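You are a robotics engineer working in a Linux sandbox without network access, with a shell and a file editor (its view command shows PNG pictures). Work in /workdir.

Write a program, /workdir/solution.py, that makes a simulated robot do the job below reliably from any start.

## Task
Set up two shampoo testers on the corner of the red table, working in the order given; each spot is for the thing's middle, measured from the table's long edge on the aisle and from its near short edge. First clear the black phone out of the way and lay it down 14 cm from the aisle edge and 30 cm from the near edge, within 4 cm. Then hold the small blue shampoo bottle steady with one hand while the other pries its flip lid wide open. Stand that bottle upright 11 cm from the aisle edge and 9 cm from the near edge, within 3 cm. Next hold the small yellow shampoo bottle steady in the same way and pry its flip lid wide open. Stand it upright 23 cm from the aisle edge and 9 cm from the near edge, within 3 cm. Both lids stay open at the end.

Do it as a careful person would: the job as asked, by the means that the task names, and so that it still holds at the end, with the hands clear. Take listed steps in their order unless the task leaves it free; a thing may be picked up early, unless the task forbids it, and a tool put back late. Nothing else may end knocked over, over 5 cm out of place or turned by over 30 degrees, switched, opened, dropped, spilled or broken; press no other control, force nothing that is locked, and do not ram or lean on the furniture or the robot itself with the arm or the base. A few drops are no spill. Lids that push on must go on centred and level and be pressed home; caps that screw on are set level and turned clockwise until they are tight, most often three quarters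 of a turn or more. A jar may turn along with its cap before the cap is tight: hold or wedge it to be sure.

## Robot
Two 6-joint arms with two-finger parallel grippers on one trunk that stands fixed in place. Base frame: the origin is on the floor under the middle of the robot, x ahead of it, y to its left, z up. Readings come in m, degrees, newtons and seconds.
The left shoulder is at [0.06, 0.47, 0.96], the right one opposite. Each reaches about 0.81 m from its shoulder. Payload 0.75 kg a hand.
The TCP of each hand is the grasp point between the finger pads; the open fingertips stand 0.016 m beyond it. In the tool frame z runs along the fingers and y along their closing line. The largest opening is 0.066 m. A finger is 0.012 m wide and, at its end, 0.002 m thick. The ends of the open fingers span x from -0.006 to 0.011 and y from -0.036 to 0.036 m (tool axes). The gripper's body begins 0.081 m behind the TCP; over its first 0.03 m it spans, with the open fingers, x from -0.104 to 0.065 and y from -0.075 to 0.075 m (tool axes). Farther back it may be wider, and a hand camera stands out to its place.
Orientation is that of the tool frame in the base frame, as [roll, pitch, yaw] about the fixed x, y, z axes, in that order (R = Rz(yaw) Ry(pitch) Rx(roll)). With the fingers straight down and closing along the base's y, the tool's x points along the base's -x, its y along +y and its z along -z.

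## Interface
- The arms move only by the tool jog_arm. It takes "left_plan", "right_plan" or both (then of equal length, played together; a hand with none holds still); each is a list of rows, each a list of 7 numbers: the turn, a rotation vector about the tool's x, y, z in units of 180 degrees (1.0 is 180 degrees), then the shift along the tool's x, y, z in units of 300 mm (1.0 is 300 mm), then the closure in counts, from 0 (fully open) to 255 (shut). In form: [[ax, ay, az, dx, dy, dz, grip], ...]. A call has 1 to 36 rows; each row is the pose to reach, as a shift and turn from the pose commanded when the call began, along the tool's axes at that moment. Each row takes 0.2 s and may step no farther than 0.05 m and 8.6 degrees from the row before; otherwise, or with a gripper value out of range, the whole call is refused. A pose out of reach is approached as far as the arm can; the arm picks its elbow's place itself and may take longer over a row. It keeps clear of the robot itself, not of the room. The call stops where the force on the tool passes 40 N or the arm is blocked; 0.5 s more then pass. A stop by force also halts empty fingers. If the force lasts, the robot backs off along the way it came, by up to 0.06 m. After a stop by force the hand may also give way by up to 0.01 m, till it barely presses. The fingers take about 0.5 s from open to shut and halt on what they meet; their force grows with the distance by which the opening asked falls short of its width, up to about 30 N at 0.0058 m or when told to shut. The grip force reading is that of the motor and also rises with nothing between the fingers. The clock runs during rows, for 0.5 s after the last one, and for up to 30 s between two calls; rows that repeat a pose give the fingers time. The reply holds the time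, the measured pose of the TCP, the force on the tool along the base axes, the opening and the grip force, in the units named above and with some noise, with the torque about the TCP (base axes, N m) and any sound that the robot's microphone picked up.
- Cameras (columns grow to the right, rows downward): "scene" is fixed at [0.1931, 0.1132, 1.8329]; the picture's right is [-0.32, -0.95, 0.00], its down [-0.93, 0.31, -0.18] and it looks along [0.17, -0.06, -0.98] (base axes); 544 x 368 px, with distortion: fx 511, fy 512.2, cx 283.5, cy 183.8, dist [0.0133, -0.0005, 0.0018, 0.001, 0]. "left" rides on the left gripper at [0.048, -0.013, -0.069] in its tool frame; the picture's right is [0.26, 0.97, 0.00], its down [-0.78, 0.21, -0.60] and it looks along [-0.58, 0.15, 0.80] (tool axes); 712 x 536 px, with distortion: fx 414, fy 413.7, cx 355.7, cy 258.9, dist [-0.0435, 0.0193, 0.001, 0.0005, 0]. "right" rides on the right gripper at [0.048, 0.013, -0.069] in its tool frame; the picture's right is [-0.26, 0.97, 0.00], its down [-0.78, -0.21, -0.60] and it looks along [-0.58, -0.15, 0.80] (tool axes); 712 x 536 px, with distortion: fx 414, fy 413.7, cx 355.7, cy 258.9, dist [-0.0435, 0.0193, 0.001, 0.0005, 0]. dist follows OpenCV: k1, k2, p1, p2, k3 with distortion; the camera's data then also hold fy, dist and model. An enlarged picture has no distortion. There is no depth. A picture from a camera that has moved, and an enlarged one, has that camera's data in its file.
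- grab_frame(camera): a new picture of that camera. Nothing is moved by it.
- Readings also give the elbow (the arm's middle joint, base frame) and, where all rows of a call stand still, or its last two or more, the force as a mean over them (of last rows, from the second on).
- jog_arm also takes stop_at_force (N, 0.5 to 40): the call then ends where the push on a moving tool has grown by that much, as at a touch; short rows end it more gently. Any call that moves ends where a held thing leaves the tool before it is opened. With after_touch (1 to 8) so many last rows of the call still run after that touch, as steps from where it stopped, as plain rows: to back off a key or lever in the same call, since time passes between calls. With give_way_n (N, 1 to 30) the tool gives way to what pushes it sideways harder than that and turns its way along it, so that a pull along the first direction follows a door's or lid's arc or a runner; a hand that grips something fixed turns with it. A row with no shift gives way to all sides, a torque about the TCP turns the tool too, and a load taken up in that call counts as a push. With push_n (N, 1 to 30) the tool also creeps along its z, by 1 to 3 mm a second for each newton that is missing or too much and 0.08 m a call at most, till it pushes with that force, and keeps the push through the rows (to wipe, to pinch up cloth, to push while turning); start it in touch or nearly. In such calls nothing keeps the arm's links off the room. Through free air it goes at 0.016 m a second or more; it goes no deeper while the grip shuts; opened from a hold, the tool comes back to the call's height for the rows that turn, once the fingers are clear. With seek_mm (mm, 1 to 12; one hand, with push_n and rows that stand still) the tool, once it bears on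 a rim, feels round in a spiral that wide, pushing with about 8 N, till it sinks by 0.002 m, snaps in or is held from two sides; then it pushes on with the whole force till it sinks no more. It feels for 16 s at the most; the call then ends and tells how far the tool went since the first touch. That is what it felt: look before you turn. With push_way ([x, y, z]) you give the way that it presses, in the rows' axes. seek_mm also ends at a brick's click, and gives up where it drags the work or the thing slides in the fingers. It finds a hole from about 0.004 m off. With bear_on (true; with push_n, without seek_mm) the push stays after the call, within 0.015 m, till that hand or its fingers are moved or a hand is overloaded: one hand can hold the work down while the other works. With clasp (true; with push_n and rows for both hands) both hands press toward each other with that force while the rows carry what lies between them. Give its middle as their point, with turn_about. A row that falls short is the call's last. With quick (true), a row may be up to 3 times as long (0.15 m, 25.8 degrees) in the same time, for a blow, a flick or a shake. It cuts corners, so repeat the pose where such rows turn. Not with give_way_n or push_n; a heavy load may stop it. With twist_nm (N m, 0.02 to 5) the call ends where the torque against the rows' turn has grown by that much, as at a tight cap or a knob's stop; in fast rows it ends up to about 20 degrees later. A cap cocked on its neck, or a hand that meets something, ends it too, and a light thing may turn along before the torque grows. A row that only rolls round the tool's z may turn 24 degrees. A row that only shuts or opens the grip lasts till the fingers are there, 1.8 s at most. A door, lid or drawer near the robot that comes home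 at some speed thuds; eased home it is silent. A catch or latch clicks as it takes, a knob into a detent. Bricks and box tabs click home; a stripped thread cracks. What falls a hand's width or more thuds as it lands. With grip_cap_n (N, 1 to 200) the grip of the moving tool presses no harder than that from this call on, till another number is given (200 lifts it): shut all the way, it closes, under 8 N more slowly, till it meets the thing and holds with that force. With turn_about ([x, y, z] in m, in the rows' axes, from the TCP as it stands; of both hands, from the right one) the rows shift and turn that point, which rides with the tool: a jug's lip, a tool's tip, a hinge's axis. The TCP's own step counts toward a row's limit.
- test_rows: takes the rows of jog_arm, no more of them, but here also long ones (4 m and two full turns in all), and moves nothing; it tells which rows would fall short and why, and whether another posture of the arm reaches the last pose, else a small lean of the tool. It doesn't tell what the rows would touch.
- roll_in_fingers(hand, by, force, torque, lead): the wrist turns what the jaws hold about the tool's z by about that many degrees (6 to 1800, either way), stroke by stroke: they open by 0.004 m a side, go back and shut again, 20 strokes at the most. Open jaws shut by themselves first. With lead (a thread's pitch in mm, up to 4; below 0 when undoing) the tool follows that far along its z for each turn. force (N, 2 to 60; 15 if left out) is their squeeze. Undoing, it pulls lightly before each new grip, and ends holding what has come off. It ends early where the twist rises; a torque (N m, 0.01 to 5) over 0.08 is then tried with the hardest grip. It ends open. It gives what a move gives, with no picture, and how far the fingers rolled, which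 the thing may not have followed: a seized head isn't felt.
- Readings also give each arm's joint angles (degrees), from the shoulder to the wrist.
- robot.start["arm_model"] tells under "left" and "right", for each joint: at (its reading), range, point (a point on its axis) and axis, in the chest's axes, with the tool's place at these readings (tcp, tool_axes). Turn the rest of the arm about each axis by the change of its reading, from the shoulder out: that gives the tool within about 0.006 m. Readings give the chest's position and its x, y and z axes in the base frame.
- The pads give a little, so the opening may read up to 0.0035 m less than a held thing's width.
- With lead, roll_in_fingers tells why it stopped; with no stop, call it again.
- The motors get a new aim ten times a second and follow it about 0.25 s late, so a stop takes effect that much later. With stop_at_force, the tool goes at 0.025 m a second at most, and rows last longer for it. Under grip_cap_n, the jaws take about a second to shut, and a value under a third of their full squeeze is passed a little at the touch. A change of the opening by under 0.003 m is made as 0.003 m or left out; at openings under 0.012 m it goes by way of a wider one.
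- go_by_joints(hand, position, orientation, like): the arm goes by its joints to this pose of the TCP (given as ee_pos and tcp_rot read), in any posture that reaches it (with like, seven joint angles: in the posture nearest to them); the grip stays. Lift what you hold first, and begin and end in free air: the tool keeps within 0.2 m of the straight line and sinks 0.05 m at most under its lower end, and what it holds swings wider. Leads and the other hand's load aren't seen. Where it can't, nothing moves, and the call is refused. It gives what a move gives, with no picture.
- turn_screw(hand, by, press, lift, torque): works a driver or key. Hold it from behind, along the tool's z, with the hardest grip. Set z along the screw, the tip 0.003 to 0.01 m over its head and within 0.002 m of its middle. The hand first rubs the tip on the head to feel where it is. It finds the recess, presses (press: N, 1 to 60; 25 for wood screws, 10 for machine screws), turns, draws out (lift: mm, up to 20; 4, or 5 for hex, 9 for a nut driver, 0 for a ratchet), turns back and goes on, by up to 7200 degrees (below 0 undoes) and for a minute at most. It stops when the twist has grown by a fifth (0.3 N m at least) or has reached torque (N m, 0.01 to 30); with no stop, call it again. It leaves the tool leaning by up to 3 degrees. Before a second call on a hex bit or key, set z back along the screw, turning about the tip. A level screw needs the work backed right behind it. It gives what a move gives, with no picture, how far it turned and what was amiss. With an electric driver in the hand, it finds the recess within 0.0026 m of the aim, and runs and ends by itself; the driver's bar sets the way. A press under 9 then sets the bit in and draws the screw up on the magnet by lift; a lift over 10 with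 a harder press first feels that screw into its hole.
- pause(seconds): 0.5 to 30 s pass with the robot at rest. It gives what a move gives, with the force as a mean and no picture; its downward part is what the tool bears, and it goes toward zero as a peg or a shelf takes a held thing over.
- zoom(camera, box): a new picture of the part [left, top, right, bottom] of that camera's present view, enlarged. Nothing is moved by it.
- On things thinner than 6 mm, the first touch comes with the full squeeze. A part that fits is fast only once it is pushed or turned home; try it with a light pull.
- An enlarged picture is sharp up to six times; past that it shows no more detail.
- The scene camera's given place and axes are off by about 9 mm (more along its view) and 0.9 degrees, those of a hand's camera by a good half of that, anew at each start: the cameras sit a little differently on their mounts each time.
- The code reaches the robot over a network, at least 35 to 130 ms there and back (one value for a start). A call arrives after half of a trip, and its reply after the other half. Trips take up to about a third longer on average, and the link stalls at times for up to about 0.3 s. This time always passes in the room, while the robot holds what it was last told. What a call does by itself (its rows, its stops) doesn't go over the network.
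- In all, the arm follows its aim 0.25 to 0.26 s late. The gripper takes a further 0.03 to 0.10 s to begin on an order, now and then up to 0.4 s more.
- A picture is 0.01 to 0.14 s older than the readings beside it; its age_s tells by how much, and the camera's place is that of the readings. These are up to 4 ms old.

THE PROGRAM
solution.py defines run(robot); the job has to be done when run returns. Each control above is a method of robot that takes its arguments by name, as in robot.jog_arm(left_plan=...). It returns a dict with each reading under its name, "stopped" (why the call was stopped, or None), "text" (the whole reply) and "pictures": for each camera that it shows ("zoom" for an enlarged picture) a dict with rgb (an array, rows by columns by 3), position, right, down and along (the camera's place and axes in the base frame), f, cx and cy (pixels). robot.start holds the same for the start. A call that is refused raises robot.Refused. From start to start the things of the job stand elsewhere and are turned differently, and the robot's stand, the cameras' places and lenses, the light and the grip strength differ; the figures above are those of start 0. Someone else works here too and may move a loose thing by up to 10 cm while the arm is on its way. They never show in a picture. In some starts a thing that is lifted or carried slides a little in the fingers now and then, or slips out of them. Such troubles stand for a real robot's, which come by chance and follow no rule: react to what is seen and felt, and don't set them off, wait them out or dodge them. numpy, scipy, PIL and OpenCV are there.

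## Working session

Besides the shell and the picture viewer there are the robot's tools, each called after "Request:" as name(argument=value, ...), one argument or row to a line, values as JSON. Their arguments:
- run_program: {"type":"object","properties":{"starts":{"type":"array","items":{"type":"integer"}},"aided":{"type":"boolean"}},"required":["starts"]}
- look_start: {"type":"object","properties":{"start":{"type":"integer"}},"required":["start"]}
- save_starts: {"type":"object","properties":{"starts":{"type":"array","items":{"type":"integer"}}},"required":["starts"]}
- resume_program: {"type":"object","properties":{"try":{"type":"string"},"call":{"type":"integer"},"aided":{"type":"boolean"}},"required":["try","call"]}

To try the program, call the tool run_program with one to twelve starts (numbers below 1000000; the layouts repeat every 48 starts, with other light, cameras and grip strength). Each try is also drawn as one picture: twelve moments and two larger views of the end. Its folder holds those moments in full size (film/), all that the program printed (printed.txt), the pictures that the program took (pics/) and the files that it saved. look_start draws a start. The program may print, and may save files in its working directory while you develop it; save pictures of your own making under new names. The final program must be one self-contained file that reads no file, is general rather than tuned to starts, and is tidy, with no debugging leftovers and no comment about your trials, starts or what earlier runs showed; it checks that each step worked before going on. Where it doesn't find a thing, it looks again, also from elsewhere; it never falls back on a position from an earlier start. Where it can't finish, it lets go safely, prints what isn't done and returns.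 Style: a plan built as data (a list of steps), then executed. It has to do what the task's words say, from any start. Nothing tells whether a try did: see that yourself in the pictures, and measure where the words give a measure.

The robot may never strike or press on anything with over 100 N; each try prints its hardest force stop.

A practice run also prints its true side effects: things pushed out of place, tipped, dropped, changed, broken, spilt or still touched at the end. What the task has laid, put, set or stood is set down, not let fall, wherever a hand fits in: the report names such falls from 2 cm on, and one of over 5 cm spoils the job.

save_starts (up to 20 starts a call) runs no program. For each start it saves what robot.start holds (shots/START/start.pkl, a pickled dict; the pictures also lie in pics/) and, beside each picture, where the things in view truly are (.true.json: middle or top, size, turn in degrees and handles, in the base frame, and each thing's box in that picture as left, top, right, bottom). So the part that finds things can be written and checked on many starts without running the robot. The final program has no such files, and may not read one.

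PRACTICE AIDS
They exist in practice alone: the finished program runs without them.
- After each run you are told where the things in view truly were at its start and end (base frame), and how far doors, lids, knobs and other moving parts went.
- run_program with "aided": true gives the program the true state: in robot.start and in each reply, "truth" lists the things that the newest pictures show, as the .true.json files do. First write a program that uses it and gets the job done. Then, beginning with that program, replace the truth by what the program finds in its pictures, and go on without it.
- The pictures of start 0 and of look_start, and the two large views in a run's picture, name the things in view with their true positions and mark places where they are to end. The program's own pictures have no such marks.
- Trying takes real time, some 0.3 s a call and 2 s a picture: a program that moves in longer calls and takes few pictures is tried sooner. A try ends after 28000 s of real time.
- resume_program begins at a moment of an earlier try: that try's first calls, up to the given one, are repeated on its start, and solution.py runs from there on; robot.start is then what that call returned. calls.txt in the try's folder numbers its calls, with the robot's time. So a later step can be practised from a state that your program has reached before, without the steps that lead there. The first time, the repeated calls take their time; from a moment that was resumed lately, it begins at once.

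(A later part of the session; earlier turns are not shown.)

Request:
run_program(
  starts=[112,113,114,115,116,117,118,119,120,121,122,123],
  aided=false,
)

```text
start 112: the program ran to its end; ended at 260 s after 158 calls; force stops 0; side effects: none; picture: runs/023_start112/film.png
truly, at the start (base frame, m): black phone middle [0.43, -0.046, 0.754], turned 55.0 degrees; red table front corner top [0.53, 0.01, 0.75], turned -90.0 degrees; shampoo bottle middle [0.328, 0.105, 0.84], turned -90.0 degrees; blue shampoo flip lid middle [0.328, 0.105, 0.935], turned to -0.0 degrees (shut 0.0, open 150.0); shampoo bottle middle [0.423, 0.125, 0.835], turned -64.0 degrees; yellow shampoo flip lid middle [0.423, 0.125, 0.925], turned to -0.0 degrees (shut 0.0, open 150.0); black phone volume key middle [0.382, -0.059, 0.754], slid to -0.0 (shut 0.0, open 0.001); black phone side key middle [0.43, 0.0, 0.754], slid to -0.0 (shut 0.0, open 0.001); snack pouch middle [0.42, 0.302, 0.783], turned -90.0 degrees; small snack pouch middle [0.471, 0.299, 0.76], turned -90.0 degrees; snack pouch middle [0.386, 0.472, 0.786], turned -89.0 degrees
truly, at the end (base frame, m): black phone middle [0.539, -0.012, 0.754], turned 58.0 degrees; red table front corner top [0.53, 0.01, 0.75], turned -90.0 degrees; shampoo bottle middle [0.331, -0.051, 0.84], turned -69.0 degrees; blue shampoo flip lid middle [0.361, -0.04, 0.934], turned to 150.0 degrees (shut 0.0, open 150.0); shampoo bottle middle [0.332, 0.072, 0.835], turned -82.0 degrees; yellow shampoo flip lid middle [0.363, 0.076, 0.924], turned to 150.0 degrees (shut 0.0, open 150.0); snack pouch middle [0.386, 0.472, 0.786], turned -89.0 degrees; snack pouch middle [0.362, 0.65, 0.766], turned -88.0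 degrees; snack pouch middle [0.505, 0.675, 0.827], turned -90.0 degrees; small snack pouch middle [0.471, 0.469, 0.765], turned -90.0 degrees; snack pouch middle [0.42, 0.302, 0.783], turned -90.0 degrees; small snack pouch middle [0.471, 0.299, 0.76], turned -90.0 degrees
truly, parts that move: blue shampoo flip lid turns from 0 (shut) to 150 (open) degrees: -0 at the start, -0 to 150 on the way, 150 at the end; yellow shampoo flip lid turns from 0 (shut) to 150 (open) degrees: -0 at the start, -0 to 150 on the way, 150 at the end; black phone volume key slides from 0 (shut) to 1 (open) mm: -0 at the start, -0 to -0 on the way, -0 at the end; black phone side key slides from 0 (shut) to 1 (open) mm: -0 at the start, -0 to -0 on the way, -0 at the end; controller small key slides from 0 (shut) to 2 (open) mm: -0 at the start, -0 to -0 on the way, -0 at the end; controller key slides from 0 (shut) to 2 (open) mm: -0 at the start, -0 to -0 on the way, -0 at the end; controller thumb stick turns from -20 (shut) to 20 (open) degrees: 0 at the start, 0 to 0 on the way, 0 at the end
All steps are done.

start 113: the program ran to its end; ended at 267 s after 158 calls; force stops 0; side effects: none; picture: runs/023_start113/film.png
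truly, at the start (base frame, m): black phone middle [0.432, -0.048, 0.754], turned 34.0 degrees; red table front corner top [0.58, 0.01, 0.75], turned -90.0 degrees; shampoo bottle middle [0.394, 0.127, 0.84], turned -90.0 degrees; blue shampoo flip lid middle [0.394, 0.127, 0.935], turned to -0.0 degrees (shut 0.0, open 150.0); shampoo bottle middle [0.507, 0.125, 0.835], turned 76.0 degrees; yellow shampoo flip lid middle [0.507, 0.125, 0.925], turned to -0.0 degrees (shut 0.0, open 150.0); black phone volume key middle [0.382, -0.043, 0.754], slid to -0.0 (shut 0.0, open 0.001); black phone side key middle [0.449, -0.005, 0.754], slid to -0.0 (shut 0.0, open 0.001); snack pouch middle [0.47, 0.302, 0.783], turned -90.0 degrees; small snack pouch middle [0.521, 0.299, 0.76], turned -90.0 degrees
truly, at the end (base frame, m): black phone middle [0.588, -0.014, 0.754], turned 37.0 degrees; red table front corner top [0.58, 0.01, 0.75], turned -90.0 degrees; shampoo bottle middle [0.382, -0.053, 0.84], turned -79.0 degrees; blue shampoo flip lid middle [0.413, -0.047, 0.934], turned to 150.0 degrees (shut 0.0, open 150.0); shampoo bottle middle [0.381, 0.069, 0.835], turned -80.0 degrees; yellow shampoo flip lid middle [0.412, 0.075, 0.924], turned to 150.0 degrees (shut 0.0, open 150.0); snack pouch middle [0.436, 0.472, 0.786], turned -89.0 degrees; snack pouch middle [0.412, 0.65, 0.766], turned -88.0 degrees; snack pouch middle [0.555, 0.675, 0.827], turned -90.0 degrees; small snack pouch middle [0.521, 0.469, 0.765], turned -90.0 degrees; snack pouch middle [0.47, 0.302, 0.783], turned -90.0 degrees
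truly, parts that move: blue shampoo flip lid turns from 0 (shut) to 150 (open) degrees: -0 at the start, -0 to 150 on the way, 150 at the end; yellow shampoo flip lid turns from 0 (shut) to 150 (open) degrees: -0 at the start, -0 to 150 on the way, 150 at the end; black phone volume key slides from 0 (shut) to 1 (open) mm: -0 at the start, -0 to -0 on the way, -0 at the end; black phone side key slides from 0 (shut) to 1 (open) mm: -0 at the start, -0 to -0 on the way, -0 at the end; controller small key slides from 0 (shut) to 2 (open) mm: -0 at the start, -0 to -0 on the way, -0 at the end; controller key slides from 0 (shut) to 2 (open) mm: -0 at the start, -0 to -0 on the way, -0 at the end; controller thumb stick turns from -20 (shut) to 20 (open) degrees: 0 at the start, 0 to 0 on the way, 0 at the end
All steps are done.

start 114: the program ran to its end; ended at 278 s after 179 calls; force stops 0; side effects: none; picture: runs/023_start114/film.png
truly, at the start (base frame, m): black phone middle [0.455, 0.062, 0.754], turned -115.0 degrees; red table front corner top [0.53, 0.06, 0.75], turned -90.0 degrees; shampoo bottle middle [0.302, 0.126, 0.84], turned -90.0 degrees; blue shampoo flip lid middle [0.302, 0.126, 0.935], turned to -0.0 degrees (shut 0.0, open 150.0); shampoo bottle middle [0.47, 0.199, 0.835], turned -90.0 degrees; yellow shampoo flip lid middle [0.47, 0.199, 0.925], turned to -0.0 degrees (shut 0.0, open 150.0); snack pouch middle [0.42, 0.352, 0.783], turned -90.0 degrees; small snack pouch middle [0.471, 0.349, 0.76], turned -90.0 degrees; snack pouch middle [0.386, 0.522, 0.786], turned -89.0 degrees; black phone side key middle [0.462, 0.016, 0.754], slid to -0.0 (shut 0.0, open 0.001); small snack pouch middle [0.471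, 0.519, 0.765], turned -90.0 degrees; black phone volume key middle [0.5, 0.083, 0.754], slid to -0.0 (shut 0.0, open 0.001); snack pouch middle [0.765, 0.335, 0.838], turned -90.0 degrees
truly, at the end (base frame, m): black phone middle [0.538, 0.037, 0.754], turned -115.0 degrees; red table front corner top [0.53, 0.06, 0.75], turned -90.0 degrees; shampoo bottle middle [0.331, -0.001, 0.84], turned -81.0 degrees; blue shampoo flip lid middle [0.361, 0.004, 0.934], turned to 150.0 degrees (shut 0.0, open 150.0); shampoo bottle middle [0.332, 0.118, 0.835], turned -60.0 degrees; yellow shampoo flip lid middle [0.359, 0.134, 0.924], turned to 150.0 degrees (shut 0.0, open 150.0); snack pouch middle [0.386, 0.522, 0.786], turned -89.0 degrees; snack pouch middle [0.42, 0.352, 0.783], turned -90.0 degrees; small snack pouch middle [0.471, 0.349, 0.76], turned -90.0 degrees
truly, parts that move: blue shampoo flip lid turns from 0 (shut) to 150 (open) degrees: -0 at the start, -0 to 150 on the way, 150 at the end; yellow shampoo flip lid turns from 0 (shut) to 150 (open) degrees: -0 at the start, -0 to 150 on the way, 150 at the end; black phone side key slides from 0 (shut) to 1 (open) mm: -0 at the start, -0 to -0 on the way, -0 at the end; black phone volume key slides from 0 (shut) to 1 (open) mm: -0 at the start, -0 to -0 on the way, -0 at the end; controller small key slides from 0 (shut) to 2 (open) mm: -0 at the start, -0 to -0 on the way, -0 at the end; controller key slides from 0 (shut) to 2 (open) mm: -0 at the start, -0 to -0 on the way, -0 at the end; controller thumb stick turns from -20 (shut) to 20 (open) degrees: 0 at the start, 0 to 0 on the way, 0 at the end
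All steps are done.

start 115: the program ran to its end; ended at 258 s after 154 calls; force stops 0; side effects: none; picture: runs/023_start115/film.png
truly, at the start (base frame, m): black phone middle [0.372, -0.009, 0.754], turned -50.0 degrees; red table front corner top [0.53, 0.01, 0.75], turned -90.0 degrees; shampoo bottle middle [0.315, 0.129, 0.84], turned -90.0 degrees; blue shampoo flip lid middle [0.315, 0.129, 0.935], turned to -0.0 degrees (shut 0.0, open 150.0); shampoo bottle middle [0.491, 0.123, 0.835], turned -66.0 degrees; yellow shampoo flip lid middle [0.491, 0.123, 0.925], turned to -0.0 degrees (shut 0.0, open 150.0); snack pouch middle [0.42, 0.302, 0.783], turned -90.0 degrees; black phone side key middle [0.416, -0.021, 0.754], slid to -0.0 (shut 0.0, open 0.001); black phone volume key middle [0.372, 0.041, 0.754], slid to -0.0 (shut 0.0, open 0.001); small snack pouch middle [0.471, 0.299, 0.76], turned -90.0 degrees; snack pouch middle [0.386, 0.472, 0.786], turned -89.0 degrees; small snack pouch middle [0.471, 0.469, 0.765], turned -90.0 degrees
truly, at the end (base frame, m): black phone middle [0.538, -0.012, 0.754], turned -49.0 degrees; red table front corner top [0.53, 0.01, 0.75], turned -90.0 degrees; shampoo bottle middle [0.333, -0.051, 0.84], turned -79.0 degrees; blue shampoo flip lid middle [0.363, -0.044, 0.934], turned to 150.0 degrees (shut 0.0, open 150.0); shampoo bottle middle [0.333, 0.07, 0.835], turned -80.0 degrees; yellow shampoo flip lid middle [0.364, 0.075, 0.924], turned to 150.0 degrees (shut 0.0, open 150.0); snack pouch middle [0.386, 0.472, 0.786], turned -89.0 degrees; snack pouch middle [0.362, 0.65, 0.766], turned -88.0 degrees; snack pouch middle [0.505, 0.675, 0.827], turned -90.0 degrees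; small snack pouch middle [0.471, 0.469, 0.765], turned -90.0 degrees; snack pouch middle [0.42, 0.302, 0.783], turned -90.0 degrees; small snack pouch middle [0.471, 0.299, 0.76], turned -90.0 degrees
truly, parts that move: blue shampoo flip lid turns from 0 (shut) to 150 (open) degrees: -0 at the start, -0 to 150 on the way, 150 at the end; yellow shampoo flip lid turns from 0 (shut) to 150 (open) degrees: -0 at the start, -0 to 150 on the way, 150 at the end; black phone side key slides from 0 (shut) to 1 (open) mm: -0 at the start, -0 to -0 on the way, -0 at the end; black phone volume key slides from 0 (shut) to 1 (open) mm: -0 at the start, -0 to -0 on the way, -0 at the end; controller small key slides from 0 (shut) to 2 (open) mm: -0 at the start, -0 to -0 on the way, -0 at the end; controller key slides from 0 (shut) to 2 (open) mm: -0 at the start, -0 to -0 on the way, -0 at the end; controller thumb stick turns from -20 (shut) to 20 (open) degrees: 0 at the start, 0 to 0 on the way, 0 at the end
All steps are done.

start 116: the program ran to its end; ended at 259 s after 157 calls; force stops 0; side effects: none; picture: runs/023_start116/film.png
truly, at the start (base frame, m): black phone middle [0.335, 0.017, 0.754], turned -37.0 degrees; red table front corner top [0.53, 0.06, 0.75], turned -90.0 degrees; shampoo bottle middle [0.41, 0.177, 0.84], turned -90.0 degrees; blue shampoo flip lid middle [0.41, 0.177, 0.935], turned to -0.0 degrees (shut 0.0, open 150.0); shampoo bottle middle [0.5, 0.175, 0.835], turned 120.0 degrees; yellow shampoo flip lid middle [0.5, 0.175, 0.925], turned to -0.0 degrees (shut 0.0, open 150.0); snack pouch middle [0.42, 0.352, 0.783], turned -90.0 degrees; black phone volume key middle [0.324, 0.066, 0.754], slid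 to -0.0 (shut 0.0, open 0.001); small snack pouch middle [0.471, 0.349, 0.76], turned -90.0 degrees; black phone side key middle [0.381, 0.015, 0.754], slid to -0.0 (shut 0.0, open 0.001); snack pouch middle [0.386, 0.522, 0.786], turned -89.0 degrees; small snack pouch middle [0.471, 0.519, 0.765], turned -90.0 degrees; snack pouch middle [0.765, 0.335, 0.838], turned -90.0 degrees
truly, at the end (base frame, m): black phone middle [0.536, 0.035, 0.754], turned -37.0 degrees; red table front corner top [0.53, 0.06, 0.75], turned -90.0 degrees; shampoo bottle middle [0.331, -0.001, 0.84], turned -80.0 degrees; blue shampoo flip lid middle [0.362, 0.004, 0.934], turned to 150.0 degrees (shut 0.0, open 150.0); shampoo bottle middle [0.33, 0.12, 0.835], turned -60.0 degrees; yellow shampoo flip lid middle [0.357, 0.135, 0.924], turned to 150.0 degrees (shut 0.0, open 150.0); snack pouch middle [0.386, 0.522, 0.786], turned -89.0 degrees; snack pouch middle [0.362, 0.7, 0.766], turned -88.0 degrees; small snack pouch middle [0.471, 0.519, 0.765], turned -90.0 degrees; snack pouch middle [0.505, 0.725, 0.827], turned -90.0 degrees; snack pouch middle [0.42, 0.352, 0.783], turned -90.0 degrees; small snack pouch middle [0.471, 0.349, 0.76], turned -90.0 degrees
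truly, parts that move: blue shampoo flip lid turns from 0 (shut) to 150 (open) degrees: -0 at the start, -0 to 150 on the way, 150 at the end; yellow shampoo flip lid turns from 0 (shut) to 150 (open) degrees: -0 at the start, -0 to 150 on the way, 150 at the end; black phone volume key slides from 0 (shut) to 1 (open) mm: -0 at the start, -0 to -0 on the way, -0 at the end; black phone side key slides from 0 (shut) to 1 (open) mm: -0 at the start, -0 to -0 on the way, -0 at the end; controller small key slides from 0 (shut) to 2 (open) mm: -0 at the start, -0 to -0 on the way, -0 at the end; controller key slides from 0 (shut) to 2 (open) mm: -0 at the start, -0 to -0 on the way, -0 at the end; controller thumb stick turns from -20 (shut) to 20 (open) degrees: 0 at the start, 0 to 0 on the way, 0 at the end
All steps are done.

start 117: the program ran to its end; ended at 232 s after 132 calls; force stops 0; side effects: none; picture: runs/023_start117/film.png
truly, at the start (base frame, m): black phone middle [0.393, 0.026, 0.754], turned 133.0 degrees; red table front corner top [0.58, 0.06, 0.75], turned -90.0 degrees; shampoo bottle middle [0.413, 0.155, 0.84], turned -90.0 degrees; blue shampoo flip lid middle [0.413, 0.155, 0.935], turned to -0.0 degrees (shut 0.0, open 150.0); shampoo bottle middle [0.55, 0.171, 0.835], turned 6.0 degrees; yellow shampoo flip lid middle [0.55, 0.171, 0.925], turned to -0.0 degrees (shut 0.0, open 150.0); black phone side key middle [0.348, 0.036, 0.754], slid to -0.0 (shut 0.0, open 0.001); black phone volume key middle [0.395, -0.024, 0.754], slid to -0.0 (shut 0.0, open 0.001); snack pouch middle [0.47, 0.352, 0.783], turned -90.0 degrees; small snack pouch middle [0.521, 0.349, 0.76], turned -90.0 degrees; snack pouch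 middle [0.436, 0.522, 0.786], turned -89.0 degrees
truly, at the end (base frame, m): black phone middle [0.574, 0.042, 0.754], turned 149.0 degrees; red table front corner top [0.58, 0.06, 0.75], turned -90.0 degrees; shampoo bottle middle [0.382, -0.001, 0.84], turned -79.0 degrees; blue shampoo flip lid middle [0.413, 0.005, 0.934], turned to 150.0 degrees (shut 0.0, open 150.0); shampoo bottle middle [0.381, 0.119, 0.835], turned -60.0 degrees; yellow shampoo flip lid middle [0.407, 0.135, 0.924], turned to 150.0 degrees (shut 0.0, open 150.0); snack pouch middle [0.436, 0.522, 0.786], turned -89.0 degrees; snack pouch middle [0.412, 0.7, 0.766], turned -88.0 degrees; small snack pouch middle [0.521, 0.519, 0.765], turned -90.0 degrees; snack pouch middle [0.47, 0.352, 0.783], turned -90.0 degrees; snack pouch middle [0.555, 0.725, 0.827], turned -90.0 degrees; small snack pouch middle [0.521, 0.349, 0.76], turned -90.0 degrees
truly, parts that move: blue shampoo flip lid turns from 0 (shut) to 150 (open) degrees: -0 at the start, -0 to 150 on the way, 150 at the end; yellow shampoo flip lid turns from 0 (shut) to 150 (open) degrees: -0 at the start, -0 to 150 on the way, 150 at the end; black phone side key slides from 0 (shut) to 1 (open) mm: -0 at the start, -0 to -0 on the way, -0 at the end; black phone volume key slides from 0 (shut) to 1 (open) mm: -0 at the start, -0 to -0 on the way, -0 at the end; controller small key slides from 0 (shut) to 2 (open) mm: -0 at the start, -0 to -0 on the way, -0 at the end; controller key slides from 0 (shut) to 2 (open) mm: -0 at the start, -0 to -0 on the way, -0 at the end; controller thumb stick turns from -20 (shut) to 20 (open) degrees: 0 at the start, 0 to 0 on the way, 0 at the end
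All steps are done.

start 118: the program ran to its end; ended at 270 s after 158 calls; force stops 0; side effects: none; picture: runs/023_start118/film.png
truly, at the start (base frame, m): black phone middle [0.35, -0.058, 0.754], turned 70.0 degrees; red table front corner top [0.53, -0.04, 0.75], turned -90.0 degrees; shampoo bottle middle [0.305, 0.051, 0.84], turned -90.0 degrees; blue shampoo flip lid middle [0.305, 0.051, 0.935], turned to -0.0 degrees (shut 0.0, open 150.0); shampoo bottle middle [0.534, 0.063, 0.835], turned -179.0 degrees; yellow shampoo flip lid middle [0.534, 0.063, 0.925], turned to -0.0 degrees (shut 0.0, open 150.0); black phone volume key middle [0.307, -0.083, 0.754], slid to -0.0 (shut 0.0, open 0.001); black phone side key middle [0.339, -0.013, 0.754], slid to -0.0 (shut 0.0, open 0.001); snack pouch middle [0.42, 0.252, 0.783], turned -90.0 degrees; small snack pouch middle [0.471, 0.249, 0.76], turned -90.0 degrees
truly, at the end (base frame, m): black phone middle [0.537, -0.063, 0.754], turned 70.0 degrees; red table front corner top [0.53, -0.04, 0.75], turned -90.0 degrees; shampoo bottle middle [0.332, -0.101, 0.84], turned -80.0 degrees; blue shampoo flip lid middle [0.362, -0.096, 0.934], turned to 150.0 degrees (shut 0.0, open 150.0); shampoo bottle middle [0.331, 0.02, 0.835], turned -80.0 degrees; yellow shampoo flip lid middle [0.362, 0.026, 0.924], turned to 150.0 degrees (shut 0.0, open 150.0); snack pouch middle [0.362, 0.6, 0.766], turned -88.0 degrees; snack pouch middle [0.386, 0.422, 0.786], turned -89.0 degrees; snack pouch middle [0.505, 0.625, 0.827], turned -90.0 degrees; small snack pouch middle [0.471, 0.419, 0.765], turned -90.0 degrees; snack pouch middle [0.42, 0.252, 0.783], turned -90.0 degrees
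truly, parts that move: blue shampoo flip lid turns from 0 (shut) to 150 (open) degrees: -0 at the start, -0 to 150 on the way, 150 at the end; yellow shampoo flip lid turns from 0 (shut) to 150 (open) degrees: -0 at the start, -0 to 150 on the way, 150 at the end; black phone volume key slides from 0 (shut) to 1 (open) mm: -0 at the start, -0 to -0 on the way, -0 at the end; black phone side key slides from 0 (shut) to 1 (open) mm: -0 at the start, -0 to -0 on the way, -0 at the end; controller small key slides from 0 (shut) to 2 (open) mm: -0 at the start, -0 to -0 on the way, -0 at the end; controller key slides from 0 (shut) to 2 (open) mm: -0 at the start, -0 to -0 on the way, -0 at the end; controller thumb stick turns from -20 (shut) to 20 (open) degrees: 0 at the start, 0 to 0 on the way, 0 at the end
All steps are done.

start 119: the program ran to its end; ended at 325 s after 195 calls; force stops 0; side effects: none; picture: runs/023_start119/film.png
truly, at the start (base frame, m): black phone middle [0.38, -0.088, 0.754], turned 177.0 degrees; red table front corner top [0.58, -0.04, 0.75], turned -90.0 degrees; shampoo bottle middle [0.47, -0.03, 0.84], turned -90.0 degrees; blue shampoo flip lid middle [0.47, -0.03, 0.935], turned to -0.0 degrees (shut 0.0, open 150.0); shampoo bottle middle [0.512, 0.061, 0.835], turned 164.0 degrees; yellow shampoo flip lid middle [0.512, 0.061, 0.925], turned to -0.0 degrees (shut 0.0, open 150.0); black phone side key middle [0.341, -0.112, 0.754], slid to -0.0 (shut 0.0, open 0.001); black phone volume key middle [0.417, -0.122, 0.754], slid to -0.0 (shut 0.0, open 0.001); snack pouch middle [0.47, 0.252, 0.783], turned -90.0 degrees; small snack pouch middle [0.521, 0.249, 0.76], turned -90.0 degrees
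truly, at the end (base frame, m): black phone middle [0.589, -0.064, 0.754], turned 166.0 degrees; red table front corner top [0.58, -0.04, 0.75], turned -90.0 degrees; shampoo bottle middle [0.38, -0.102, 0.84], turned -70.0 degrees; blue shampoo flip lid middle [0.409, -0.092, 0.934], turned to 150.0 degrees (shut 0.0, open 150.0); shampoo bottle middle [0.381, 0.019, 0.835], turned -80.0 degrees; yellow shampoo flip lid middle [0.412, 0.024, 0.924], turned to 150.0 degrees (shut 0.0, open 150.0); snack pouch middle [0.412, 0.6, 0.766], turned -88.0 degrees; snack pouch middle [0.436, 0.422, 0.786], turned -89.0 degrees; snack pouch middle [0.555, 0.625, 0.827], turned -90.0 degrees; small snack pouch middle [0.521, 0.419, 0.765], turned -90.0 degrees; snack pouch middle [0.47, 0.252, 0.783], turned -90.0 degrees
truly, parts that move: blue shampoo flip lid turns from 0 (shut) to 150 (open) degrees: -0 at the start, -0 to 150 on the way, 150 at the end; yellow shampoo flip lid turns from 0 (shut) to 150 (open) degrees: -0 at the start, -0 to 150 on the way, 150 at the end; black phone side key slides from 0 (shut) to 1 (open) mm: -0 at the start, -0 to -0 on the way, -0 at the end; black phone volume key slides from 0 (shut) to 1 (open) mm: -0 at the start, -0 to -0 on the way, -0 at the end; controller small key slides from 0 (shut) to 2 (open) mm: -0 at the start, -0 to -0 on the way, -0 at the end; controller key slides from 0 (shut) to 2 (open) mm: -0 at the start, -0 to -0 on the way, -0 at the end; controller thumb stick turns from -20 (shut) to 20 (open) degrees: 0 at the start, 0 to 0 on the way, 0 at the end
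While trying to lay the phone at its spot: the phone has been moved.
All steps are done.

start 120: the program ran to its end; ended at 229 s after 135 calls; force stops 0; side effects: none; picture: runs/023_start120/film.png
truly, at the start (base frame, m): black phone middle [0.394, -0.023, 0.754], turned -59.0 degrees; red table front corner top [0.58, 0.01, 0.75], turned -90.0 degrees; shampoo bottle middle [0.406, 0.117, 0.84], turned -90.0 degrees; blue shampoo flip lid middle [0.406, 0.117, 0.935], turned to -0.0 degrees (shut 0.0, open 150.0); shampoo bottle middle [0.53, 0.105, 0.835], turned -6.0 degrees; yellow shampoo flip lid middle [0.53, 0.105, 0.925], turned to -0.0 degrees (shut 0.0, open 150.0); snack pouch middle [0.47, 0.302, 0.783], turned -90.0 degrees; black phone volume key middle [0.402, 0.026, 0.754], slid to -0.0 (shut 0.0, open 0.001); black phone side key middle [0.436, -0.042, 0.754], slid to -0.0 (shut 0.0, open 0.001); small snack pouch middle [0.521, 0.299, 0.76], turned -90.0 degrees; snack pouch middle [0.436, 0.472, 0.786], turned -89.0 degrees
truly, at the end (base frame, m): black phone middle [0.588, -0.013, 0.754], turned -59.0 degrees; red table front corner top [0.58, 0.01, 0.75], turned -90.0 degrees; shampoo bottle middle [0.378, -0.05, 0.84], turned -80.0 degrees; blue shampoo flip lid middle [0.409, -0.044, 0.934], turned to 150.0 degrees (shut 0.0, open 150.0); shampoo bottle middle [0.386, 0.069, 0.835], turned -81.0 degrees; yellow shampoo flip lid middle [0.417, 0.074, 0.924], turned to 150.0 degrees (shut 0.0, open 150.0); snack pouch middle [0.436, 0.472, 0.786], turned -89.0 degrees; snack pouch middle [0.412, 0.65, 0.766], turned -88.0 degrees; snack pouch middle [0.555, 0.675, 0.827], turned -90.0 degrees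; small snack pouch middle [0.521, 0.469, 0.765], turned -90.0 degrees; snack pouch middle [0.47, 0.302, 0.783], turned -90.0 degrees
truly, parts that move: blue shampoo flip lid turns from 0 (shut) to 150 (open) degrees: -0 at the start, -0 to 150 on the way, 150 at the end; yellow shampoo flip lid turns from 0 (shut) to 150 (open) degrees: -0 at the start, -0 to 150 on the way, 150 at the end; black phone volume key slides from 0 (shut) to 1 (open) mm: -0 at the start, -0 to -0 on the way, -0 at the end; black phone side key slides from 0 (shut) to 1 (open) mm: -0 at the start, -0 to -0 on the way, -0 at the end; controller small key slides from 0 (shut) to 2 (open) mm: -0 at the start, -0 to -0 on the way, -0 at the end; controller key slides from 0 (shut) to 2 (open) mm: -0 at the start, -0 to -0 on the way, -0 at the end; controller thumb stick turns from -20 (shut) to 20 (open) degrees: 0 at the start, 0 to 0 on the way, 0 at the end
All steps are done.

start 121: the program ran to its end; ended at 267 s after 169 calls; force stops 0; side effects: none; picture: runs/023_start121/film.png
truly, at the start (base frame, m): black phone middle [0.359, -0.007, 0.754], turned -31.0 degrees; red table front corner top [0.53, 0.01, 0.75], turned -90.0 degrees; shampoo bottle middle [0.33, 0.162, 0.84], turned -90.0 degrees; blue shampoo flip lid middle [0.33, 0.162, 0.935], turned to -0.0 degrees (shut 0.0, open 150.0); shampoo bottle middle [0.47, 0.162, 0.835], turned -90.0 degrees; yellow shampoo flip lid middle [0.47, 0.162, 0.925], turned to -0.0 degrees (shut 0.0, open 150.0); black phone volume key middle [0.343, 0.04, 0.754], slid to -0.0 (shut 0.0, open 0.001); black phone side key middle [0.405, -0.004, 0.754], slid to -0.0 (shut 0.0, open 0.001); snack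 pouch middle [0.42, 0.302, 0.783], turned -90.0 degrees; small snack pouch middle [0.471, 0.299, 0.76], turned -90.0 degrees
truly, at the end (base frame, m): black phone middle [0.539, -0.01, 0.754], turned -18.0 degrees; red table front corner top [0.53, 0.01, 0.75], turned -90.0 degrees; shampoo bottle middle [0.33, -0.049, 0.84], turned -80.0 degrees; blue shampoo flip lid middle [0.36, -0.044, 0.934], turned to 150.0 degrees (shut 0.0, open 150.0); shampoo bottle middle [0.332, 0.07, 0.835], turned -80.0 degrees; yellow shampoo flip lid middle [0.363, 0.076, 0.924], turned to 150.0 degrees (shut 0.0, open 150.0); snack pouch middle [0.386, 0.472, 0.786], turned -89.0 degrees; snack pouch middle [0.362, 0.65, 0.766], turned -88.0 degrees; small snack pouch middle [0.471, 0.469, 0.765], turned -90.0 degrees; snack pouch middle [0.42, 0.302, 0.783], turned -90.0 degrees; small snack pouch middle [0.471, 0.299, 0.76], turned -90.0 degrees
truly, parts that move: blue shampoo flip lid turns from 0 (shut) to 150 (open) degrees: -0 at the start, -0 to 150 on the way, 150 at the end; yellow shampoo flip lid turns from 0 (shut) to 150 (open) degrees: -0 at the start, -0 to 150 on the way, 150 at the end; black phone volume key slides from 0 (shut) to 1 (open) mm: -0 at the start, -0 to -0 on the way, -0 at the end; black phone side key slides from 0 (shut) to 1 (open) mm: -0 at the start, -0 to -0 on the way, -0 at the end; controller small key slides from 0 (shut) to 2 (open) mm: -0 at the start, -0 to -0 on the way, -0 at the end; controller key slides from 0 (shut) to 2 (open) mm: -0 at the start, -0 to -0 on the way, -0 at the end; controller thumb stick turns from -20 (shut) to 20 (open) degrees: 0 at the start, 0 to 0 on the way, 0 at the end
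While trying to lay the phone at its spot: the phone has been moved.
All steps are done.

start 122: the program ran to its end; ended at 264 s after 157 calls; force stops 0; side effects: none; picture: runs/023_start122/film.png
truly, at the start (base frame, m): black phone middle [0.456, -0.047, 0.754], turned -143.0 degrees; red table front corner top [0.53, 0.01, 0.75], turned -90.0 degrees; shampoo bottle middle [0.289, 0.127, 0.84], turned -90.0 degrees; blue shampoo flip lid middle [0.289, 0.127, 0.935], turned to -0.0 degrees (shut 0.0, open 150.0); shampoo bottle middle [0.473, 0.113, 0.835], turned 139.0 degrees; yellow shampoo flip lid middle [0.473, 0.113, 0.925], turned to -0.0 degrees (shut 0.0, open 150.0); snack pouch middle [0.42, 0.302, 0.783], turned -90.0 degrees; black phone side key middle [0.441, -0.091, 0.754], slid to -0.0 (shut 0.0, open 0.001); small snack pouch middle [0.471, 0.299, 0.76], turned -90.0 degrees; black phone volume key middle [0.506, -0.05, 0.754], slid to -0.0 (shut 0.0, open 0.001); snack pouch middle [0.386, 0.472, 0.786], turned -89.0 degrees
truly, at the end (base frame, m): black phone middle [0.54, -0.013, 0.754], turned -142.0 degrees; red table front corner top [0.53, 0.01, 0.75], turned -90.0 degrees; shampoo bottle middle [0.332, -0.053, 0.84], turned -67.0 degrees; blue shampoo flip lid middle [0.361, -0.041, 0.934], turned to 150.0 degrees (shut 0.0, open 150.0); shampoo bottle middle [0.331, 0.072, 0.835], turned -80.0 degrees; yellow shampoo flip lid middle [0.362, 0.077, 0.924], turned to 150.0 degrees (shut 0.0, open 150.0); snack pouch middle [0.386, 0.472, 0.786], turned -89.0 degrees; snack pouch middle [0.362, 0.65, 0.766], turned -88.0 degrees; snack pouch middle [0.505, 0.675, 0.827], turned -90.0 degrees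; small snack pouch middle [0.471, 0.469, 0.765], turned -90.0 degrees; snack pouch middle [0.42, 0.302, 0.783], turned -90.0 degrees; small snack pouch middle [0.471, 0.299, 0.76], turned -90.0 degrees
truly, parts that move: blue shampoo flip lid turns from 0 (shut) to 150 (open) degrees: -0 at the start, -0 to 150 on the way, 150 at the end; yellow shampoo flip lid turns from 0 (shut) to 150 (open) degrees: -0 at the start, -0 to 150 on the way, 150 at the end; black phone side key slides from 0 (shut) to 1 (open) mm: -0 at the start, -0 to -0 on the way, -0 at the end; black phone volume key slides from 0 (shut) to 1 (open) mm: -0 at the start, -0 to -0 on the way, -0 at the end; controller small key slides from 0 (shut) to 2 (open) mm: -0 at the start, -0 to -0 on the way, -0 at the end; controller key slides from 0 (shut) to 2 (open) mm: -0 at the start, -0 to -0 on the way, -0 at the end; controller thumb stick turns from -20 (shut) to 20 (open) degrees: 0 at the start, 0 to 0 on the way, 0 at the end
All steps are done.

start 123: the program ran to its end; ended at 243 s after 158 calls; force stops 0; side effects: none; picture: runs/023_start123/film.png
truly, at the start (base frame, m): black phone middle [0.403, -0.086, 0.754], turned -99.0 degrees; red table front corner top [0.53, 0.01, 0.75], turned -90.0 degrees; shampoo bottle middle [0.378, 0.084, 0.84], turned -90.0 degrees; blue shampoo flip lid middle [0.378, 0.084, 0.935], turned to -0.0 degrees (shut 0.0, open 150.0); shampoo bottle middle [0.5, 0.126, 0.835], turned -35.0 degrees; yellow shampoo flip lid middle [0.5, 0.126, 0.925], turned to -0.0 degrees (shut 0.0, open 150.0); black phone volume key middle [0.44, -0.053, 0.754], slid to -0.0 (shut 0.0, open 0.001); black phone side key middle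 [0.423, -0.128, 0.754], slid to -0.0 (shut 0.0, open 0.001); snack pouch middle [0.42, 0.302, 0.783], turned -90.0 degrees; small snack pouch middle [0.471, 0.299, 0.76], turned -90.0 degrees; snack pouch middle [0.386, 0.472, 0.786], turned -89.0 degrees
truly, at the end (base frame, m): black phone middle [0.54, -0.015, 0.754], turned -98.0 degrees; red table front corner top [0.53, 0.01, 0.75], turned -90.0 degrees; shampoo bottle middle [0.331, -0.052, 0.84], turned -69.0 degrees; blue shampoo flip lid middle [0.36, -0.041, 0.934], turned to 150.0 degrees (shut 0.0, open 150.0); shampoo bottle middle [0.329, 0.072, 0.835], turned -81.0 degrees; yellow shampoo flip lid middle [0.36, 0.078, 0.924], turned to 150.0 degrees (shut 0.0, open 150.0); snack pouch middle [0.386, 0.472, 0.786], turned -89.0 degrees; snack pouch middle [0.362, 0.65, 0.766], turned -88.0 degrees; snack pouch middle [0.505, 0.675, 0.827], turned -90.0 degrees; small snack pouch middle [0.471, 0.469, 0.765], turned -90.0 degrees; snack pouch middle [0.42, 0.302, 0.783], turned -90.0 degrees; small snack pouch middle [0.471, 0.299, 0.76], turned -90.0 degrees
truly, parts that move: blue shampoo flip lid turns from 0 (shut) to 150 (open) degrees: -0 at the start, -0 to 150 on the way, 150 at the end; yellow shampoo flip lid turns from 0 (shut) to 150 (open) degrees: -0 at the start, -0 to 150 on the way, 150 at the end; black phone volume key slides from 0 (shut) to 1 (open) mm: -0 at the start, -0 to -0 on the way, -0 at the end; black phone side key slides from 0 (shut) to 1 (open) mm: -0 at the start, -0 to -0 on the way, -0 at the end; controller small key slides from 0 (shut) to 2 (open) mm: -0 at the start, -0 to -0 on the way, -0 at the end; controller key slides from 0 (shut) to 2 (open)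 mm: -0 at the start, -0 to -0 on the way, -0 at the end; controller thumb stick turns from -20 (shut) to 20 (open) degrees: 0 at the start, 0 to 0 on the way, 0 at the end
All steps are done.
```

```bash
cd /workdir; ls runs/023_start121/pics | grep png | head -40 | tr '\n' ' '; echo; sed -n 20,34p runs/023_start121/calls.txt | cut -c1-110
cat > dev/measure.py <<'EOF'
import numpy as np
def report(rows):
    for s,top,p,b,y in rows:
        c=np.array(top)-[.29,.17]
        print(s,*(f"{n} {np.linalg.norm(np.array(v)-c-g)*1000:.0f}mm" for n,v,g in (('phone',p,(.30,.14)),('blue',b,(.09,.11)),('yellow',y,(.09,.23)))))
EOF
python3 - <<'EOF'
import sys; sys.path.insert(0,'/workdir/dev')
from measure import report
report([(112,(.53,.01),(.539,-.012),(.331,-.051),(.332,.072)),(113,(.58,.01),(.588,-.014),(.382,-.053),(.381,.069)),(114,(.53,.06),(.538,.037),(.331,-.001),(.332,.118)),
(115,(.53,.01),(.538,-.012),(.333,-.051),(.333,.07)),(116,(.53,.06),(.536,.035),(.331,-.001),(.33,.12)),(117,(.58,.06),(.574,.042),(.382,-.001),(.381,.119)),
(118,(.53,-.04),(.537,-.063),(.332,-.101),(.331,.02)),(119,(.58,-.04),(.589,-.064),(.38,-.102),(.381,.019)),(120,(.58,.01),(.588,-.013),(.378,-.05),(.386,.069)),
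(121,(.53,.01),(.539,-.01),(.33,-.049),(.332,.07)),(122,(.53,.01),(.54,-.013),(.332,-.053),(.331,.072)),(123,(.53,.01),(.54,-.015),(.331,-.052),(.329,.072))])
EOF
```

```text
000_left.png 000_right.png 000_scene.png 003_scene.png 004_zoom.png 005_zoom.png 006_zoom.png 007_zoom.png 008_zoom.png 009_zoom.png 010_zoom.png 011_zoom.png 014_left.png 016_left.png 018_left.png 022_right.png 025_right.png 027_right.png 030_zoom.png 032_zoom.png 036_zoom.png 040_zoom.png 041_zoom.png 042_zoom.png 043_zoom.png 044_zoom.png 047_zoom.png 049_zoom.png 050_zoom.png 051_right.png 057_zoom.png 067_zoom.png 068_zoom.png 069_zoom.png 070_zoom.png 073_zoom.png 076_zoom.png 077_zoom.png 078_left.png 082_zoom.png 
20 21.6 s grab_frame
21 24.9 s go_by_joints
22 25.0 s grab_frame
23 28.2 s go_by_joints
24 28.3 s grab_frame
25 31.9 s go_by_joints
26 32.0 s zoom
27 36.1 s go_by_joints
28 36.2 s zoom
29 38.9 s jog_arm
30 40.2 s jog_arm
31 40.3 s zoom
32 43.0 s jog_arm
33 44.9 s go_by_joints
34 45.0 s zoom
112 phone 8mm blue 1mm yellow 3mm
113 phone 6mm blue 4mm yellow 1mm
114 phone 7mm blue 1mm yellow 3mm
115 phone 8mm blue 3mm yellow 3mm
116 phone 6mm blue 1mm yellow 0mm
117 phone 20mm blue 2mm yellow 1mm
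118 phone 8mm blue 2mm yellow 1mm
119 phone 6mm blue 2mm yellow 1mm
120 phone 7mm blue 2mm yellow 6mm
121 phone 10mm blue 1mm yellow 2mm
122 phone 7mm blue 4mm yellow 2mm
123 phone 5mm blue 2mm yellow 2mm
```

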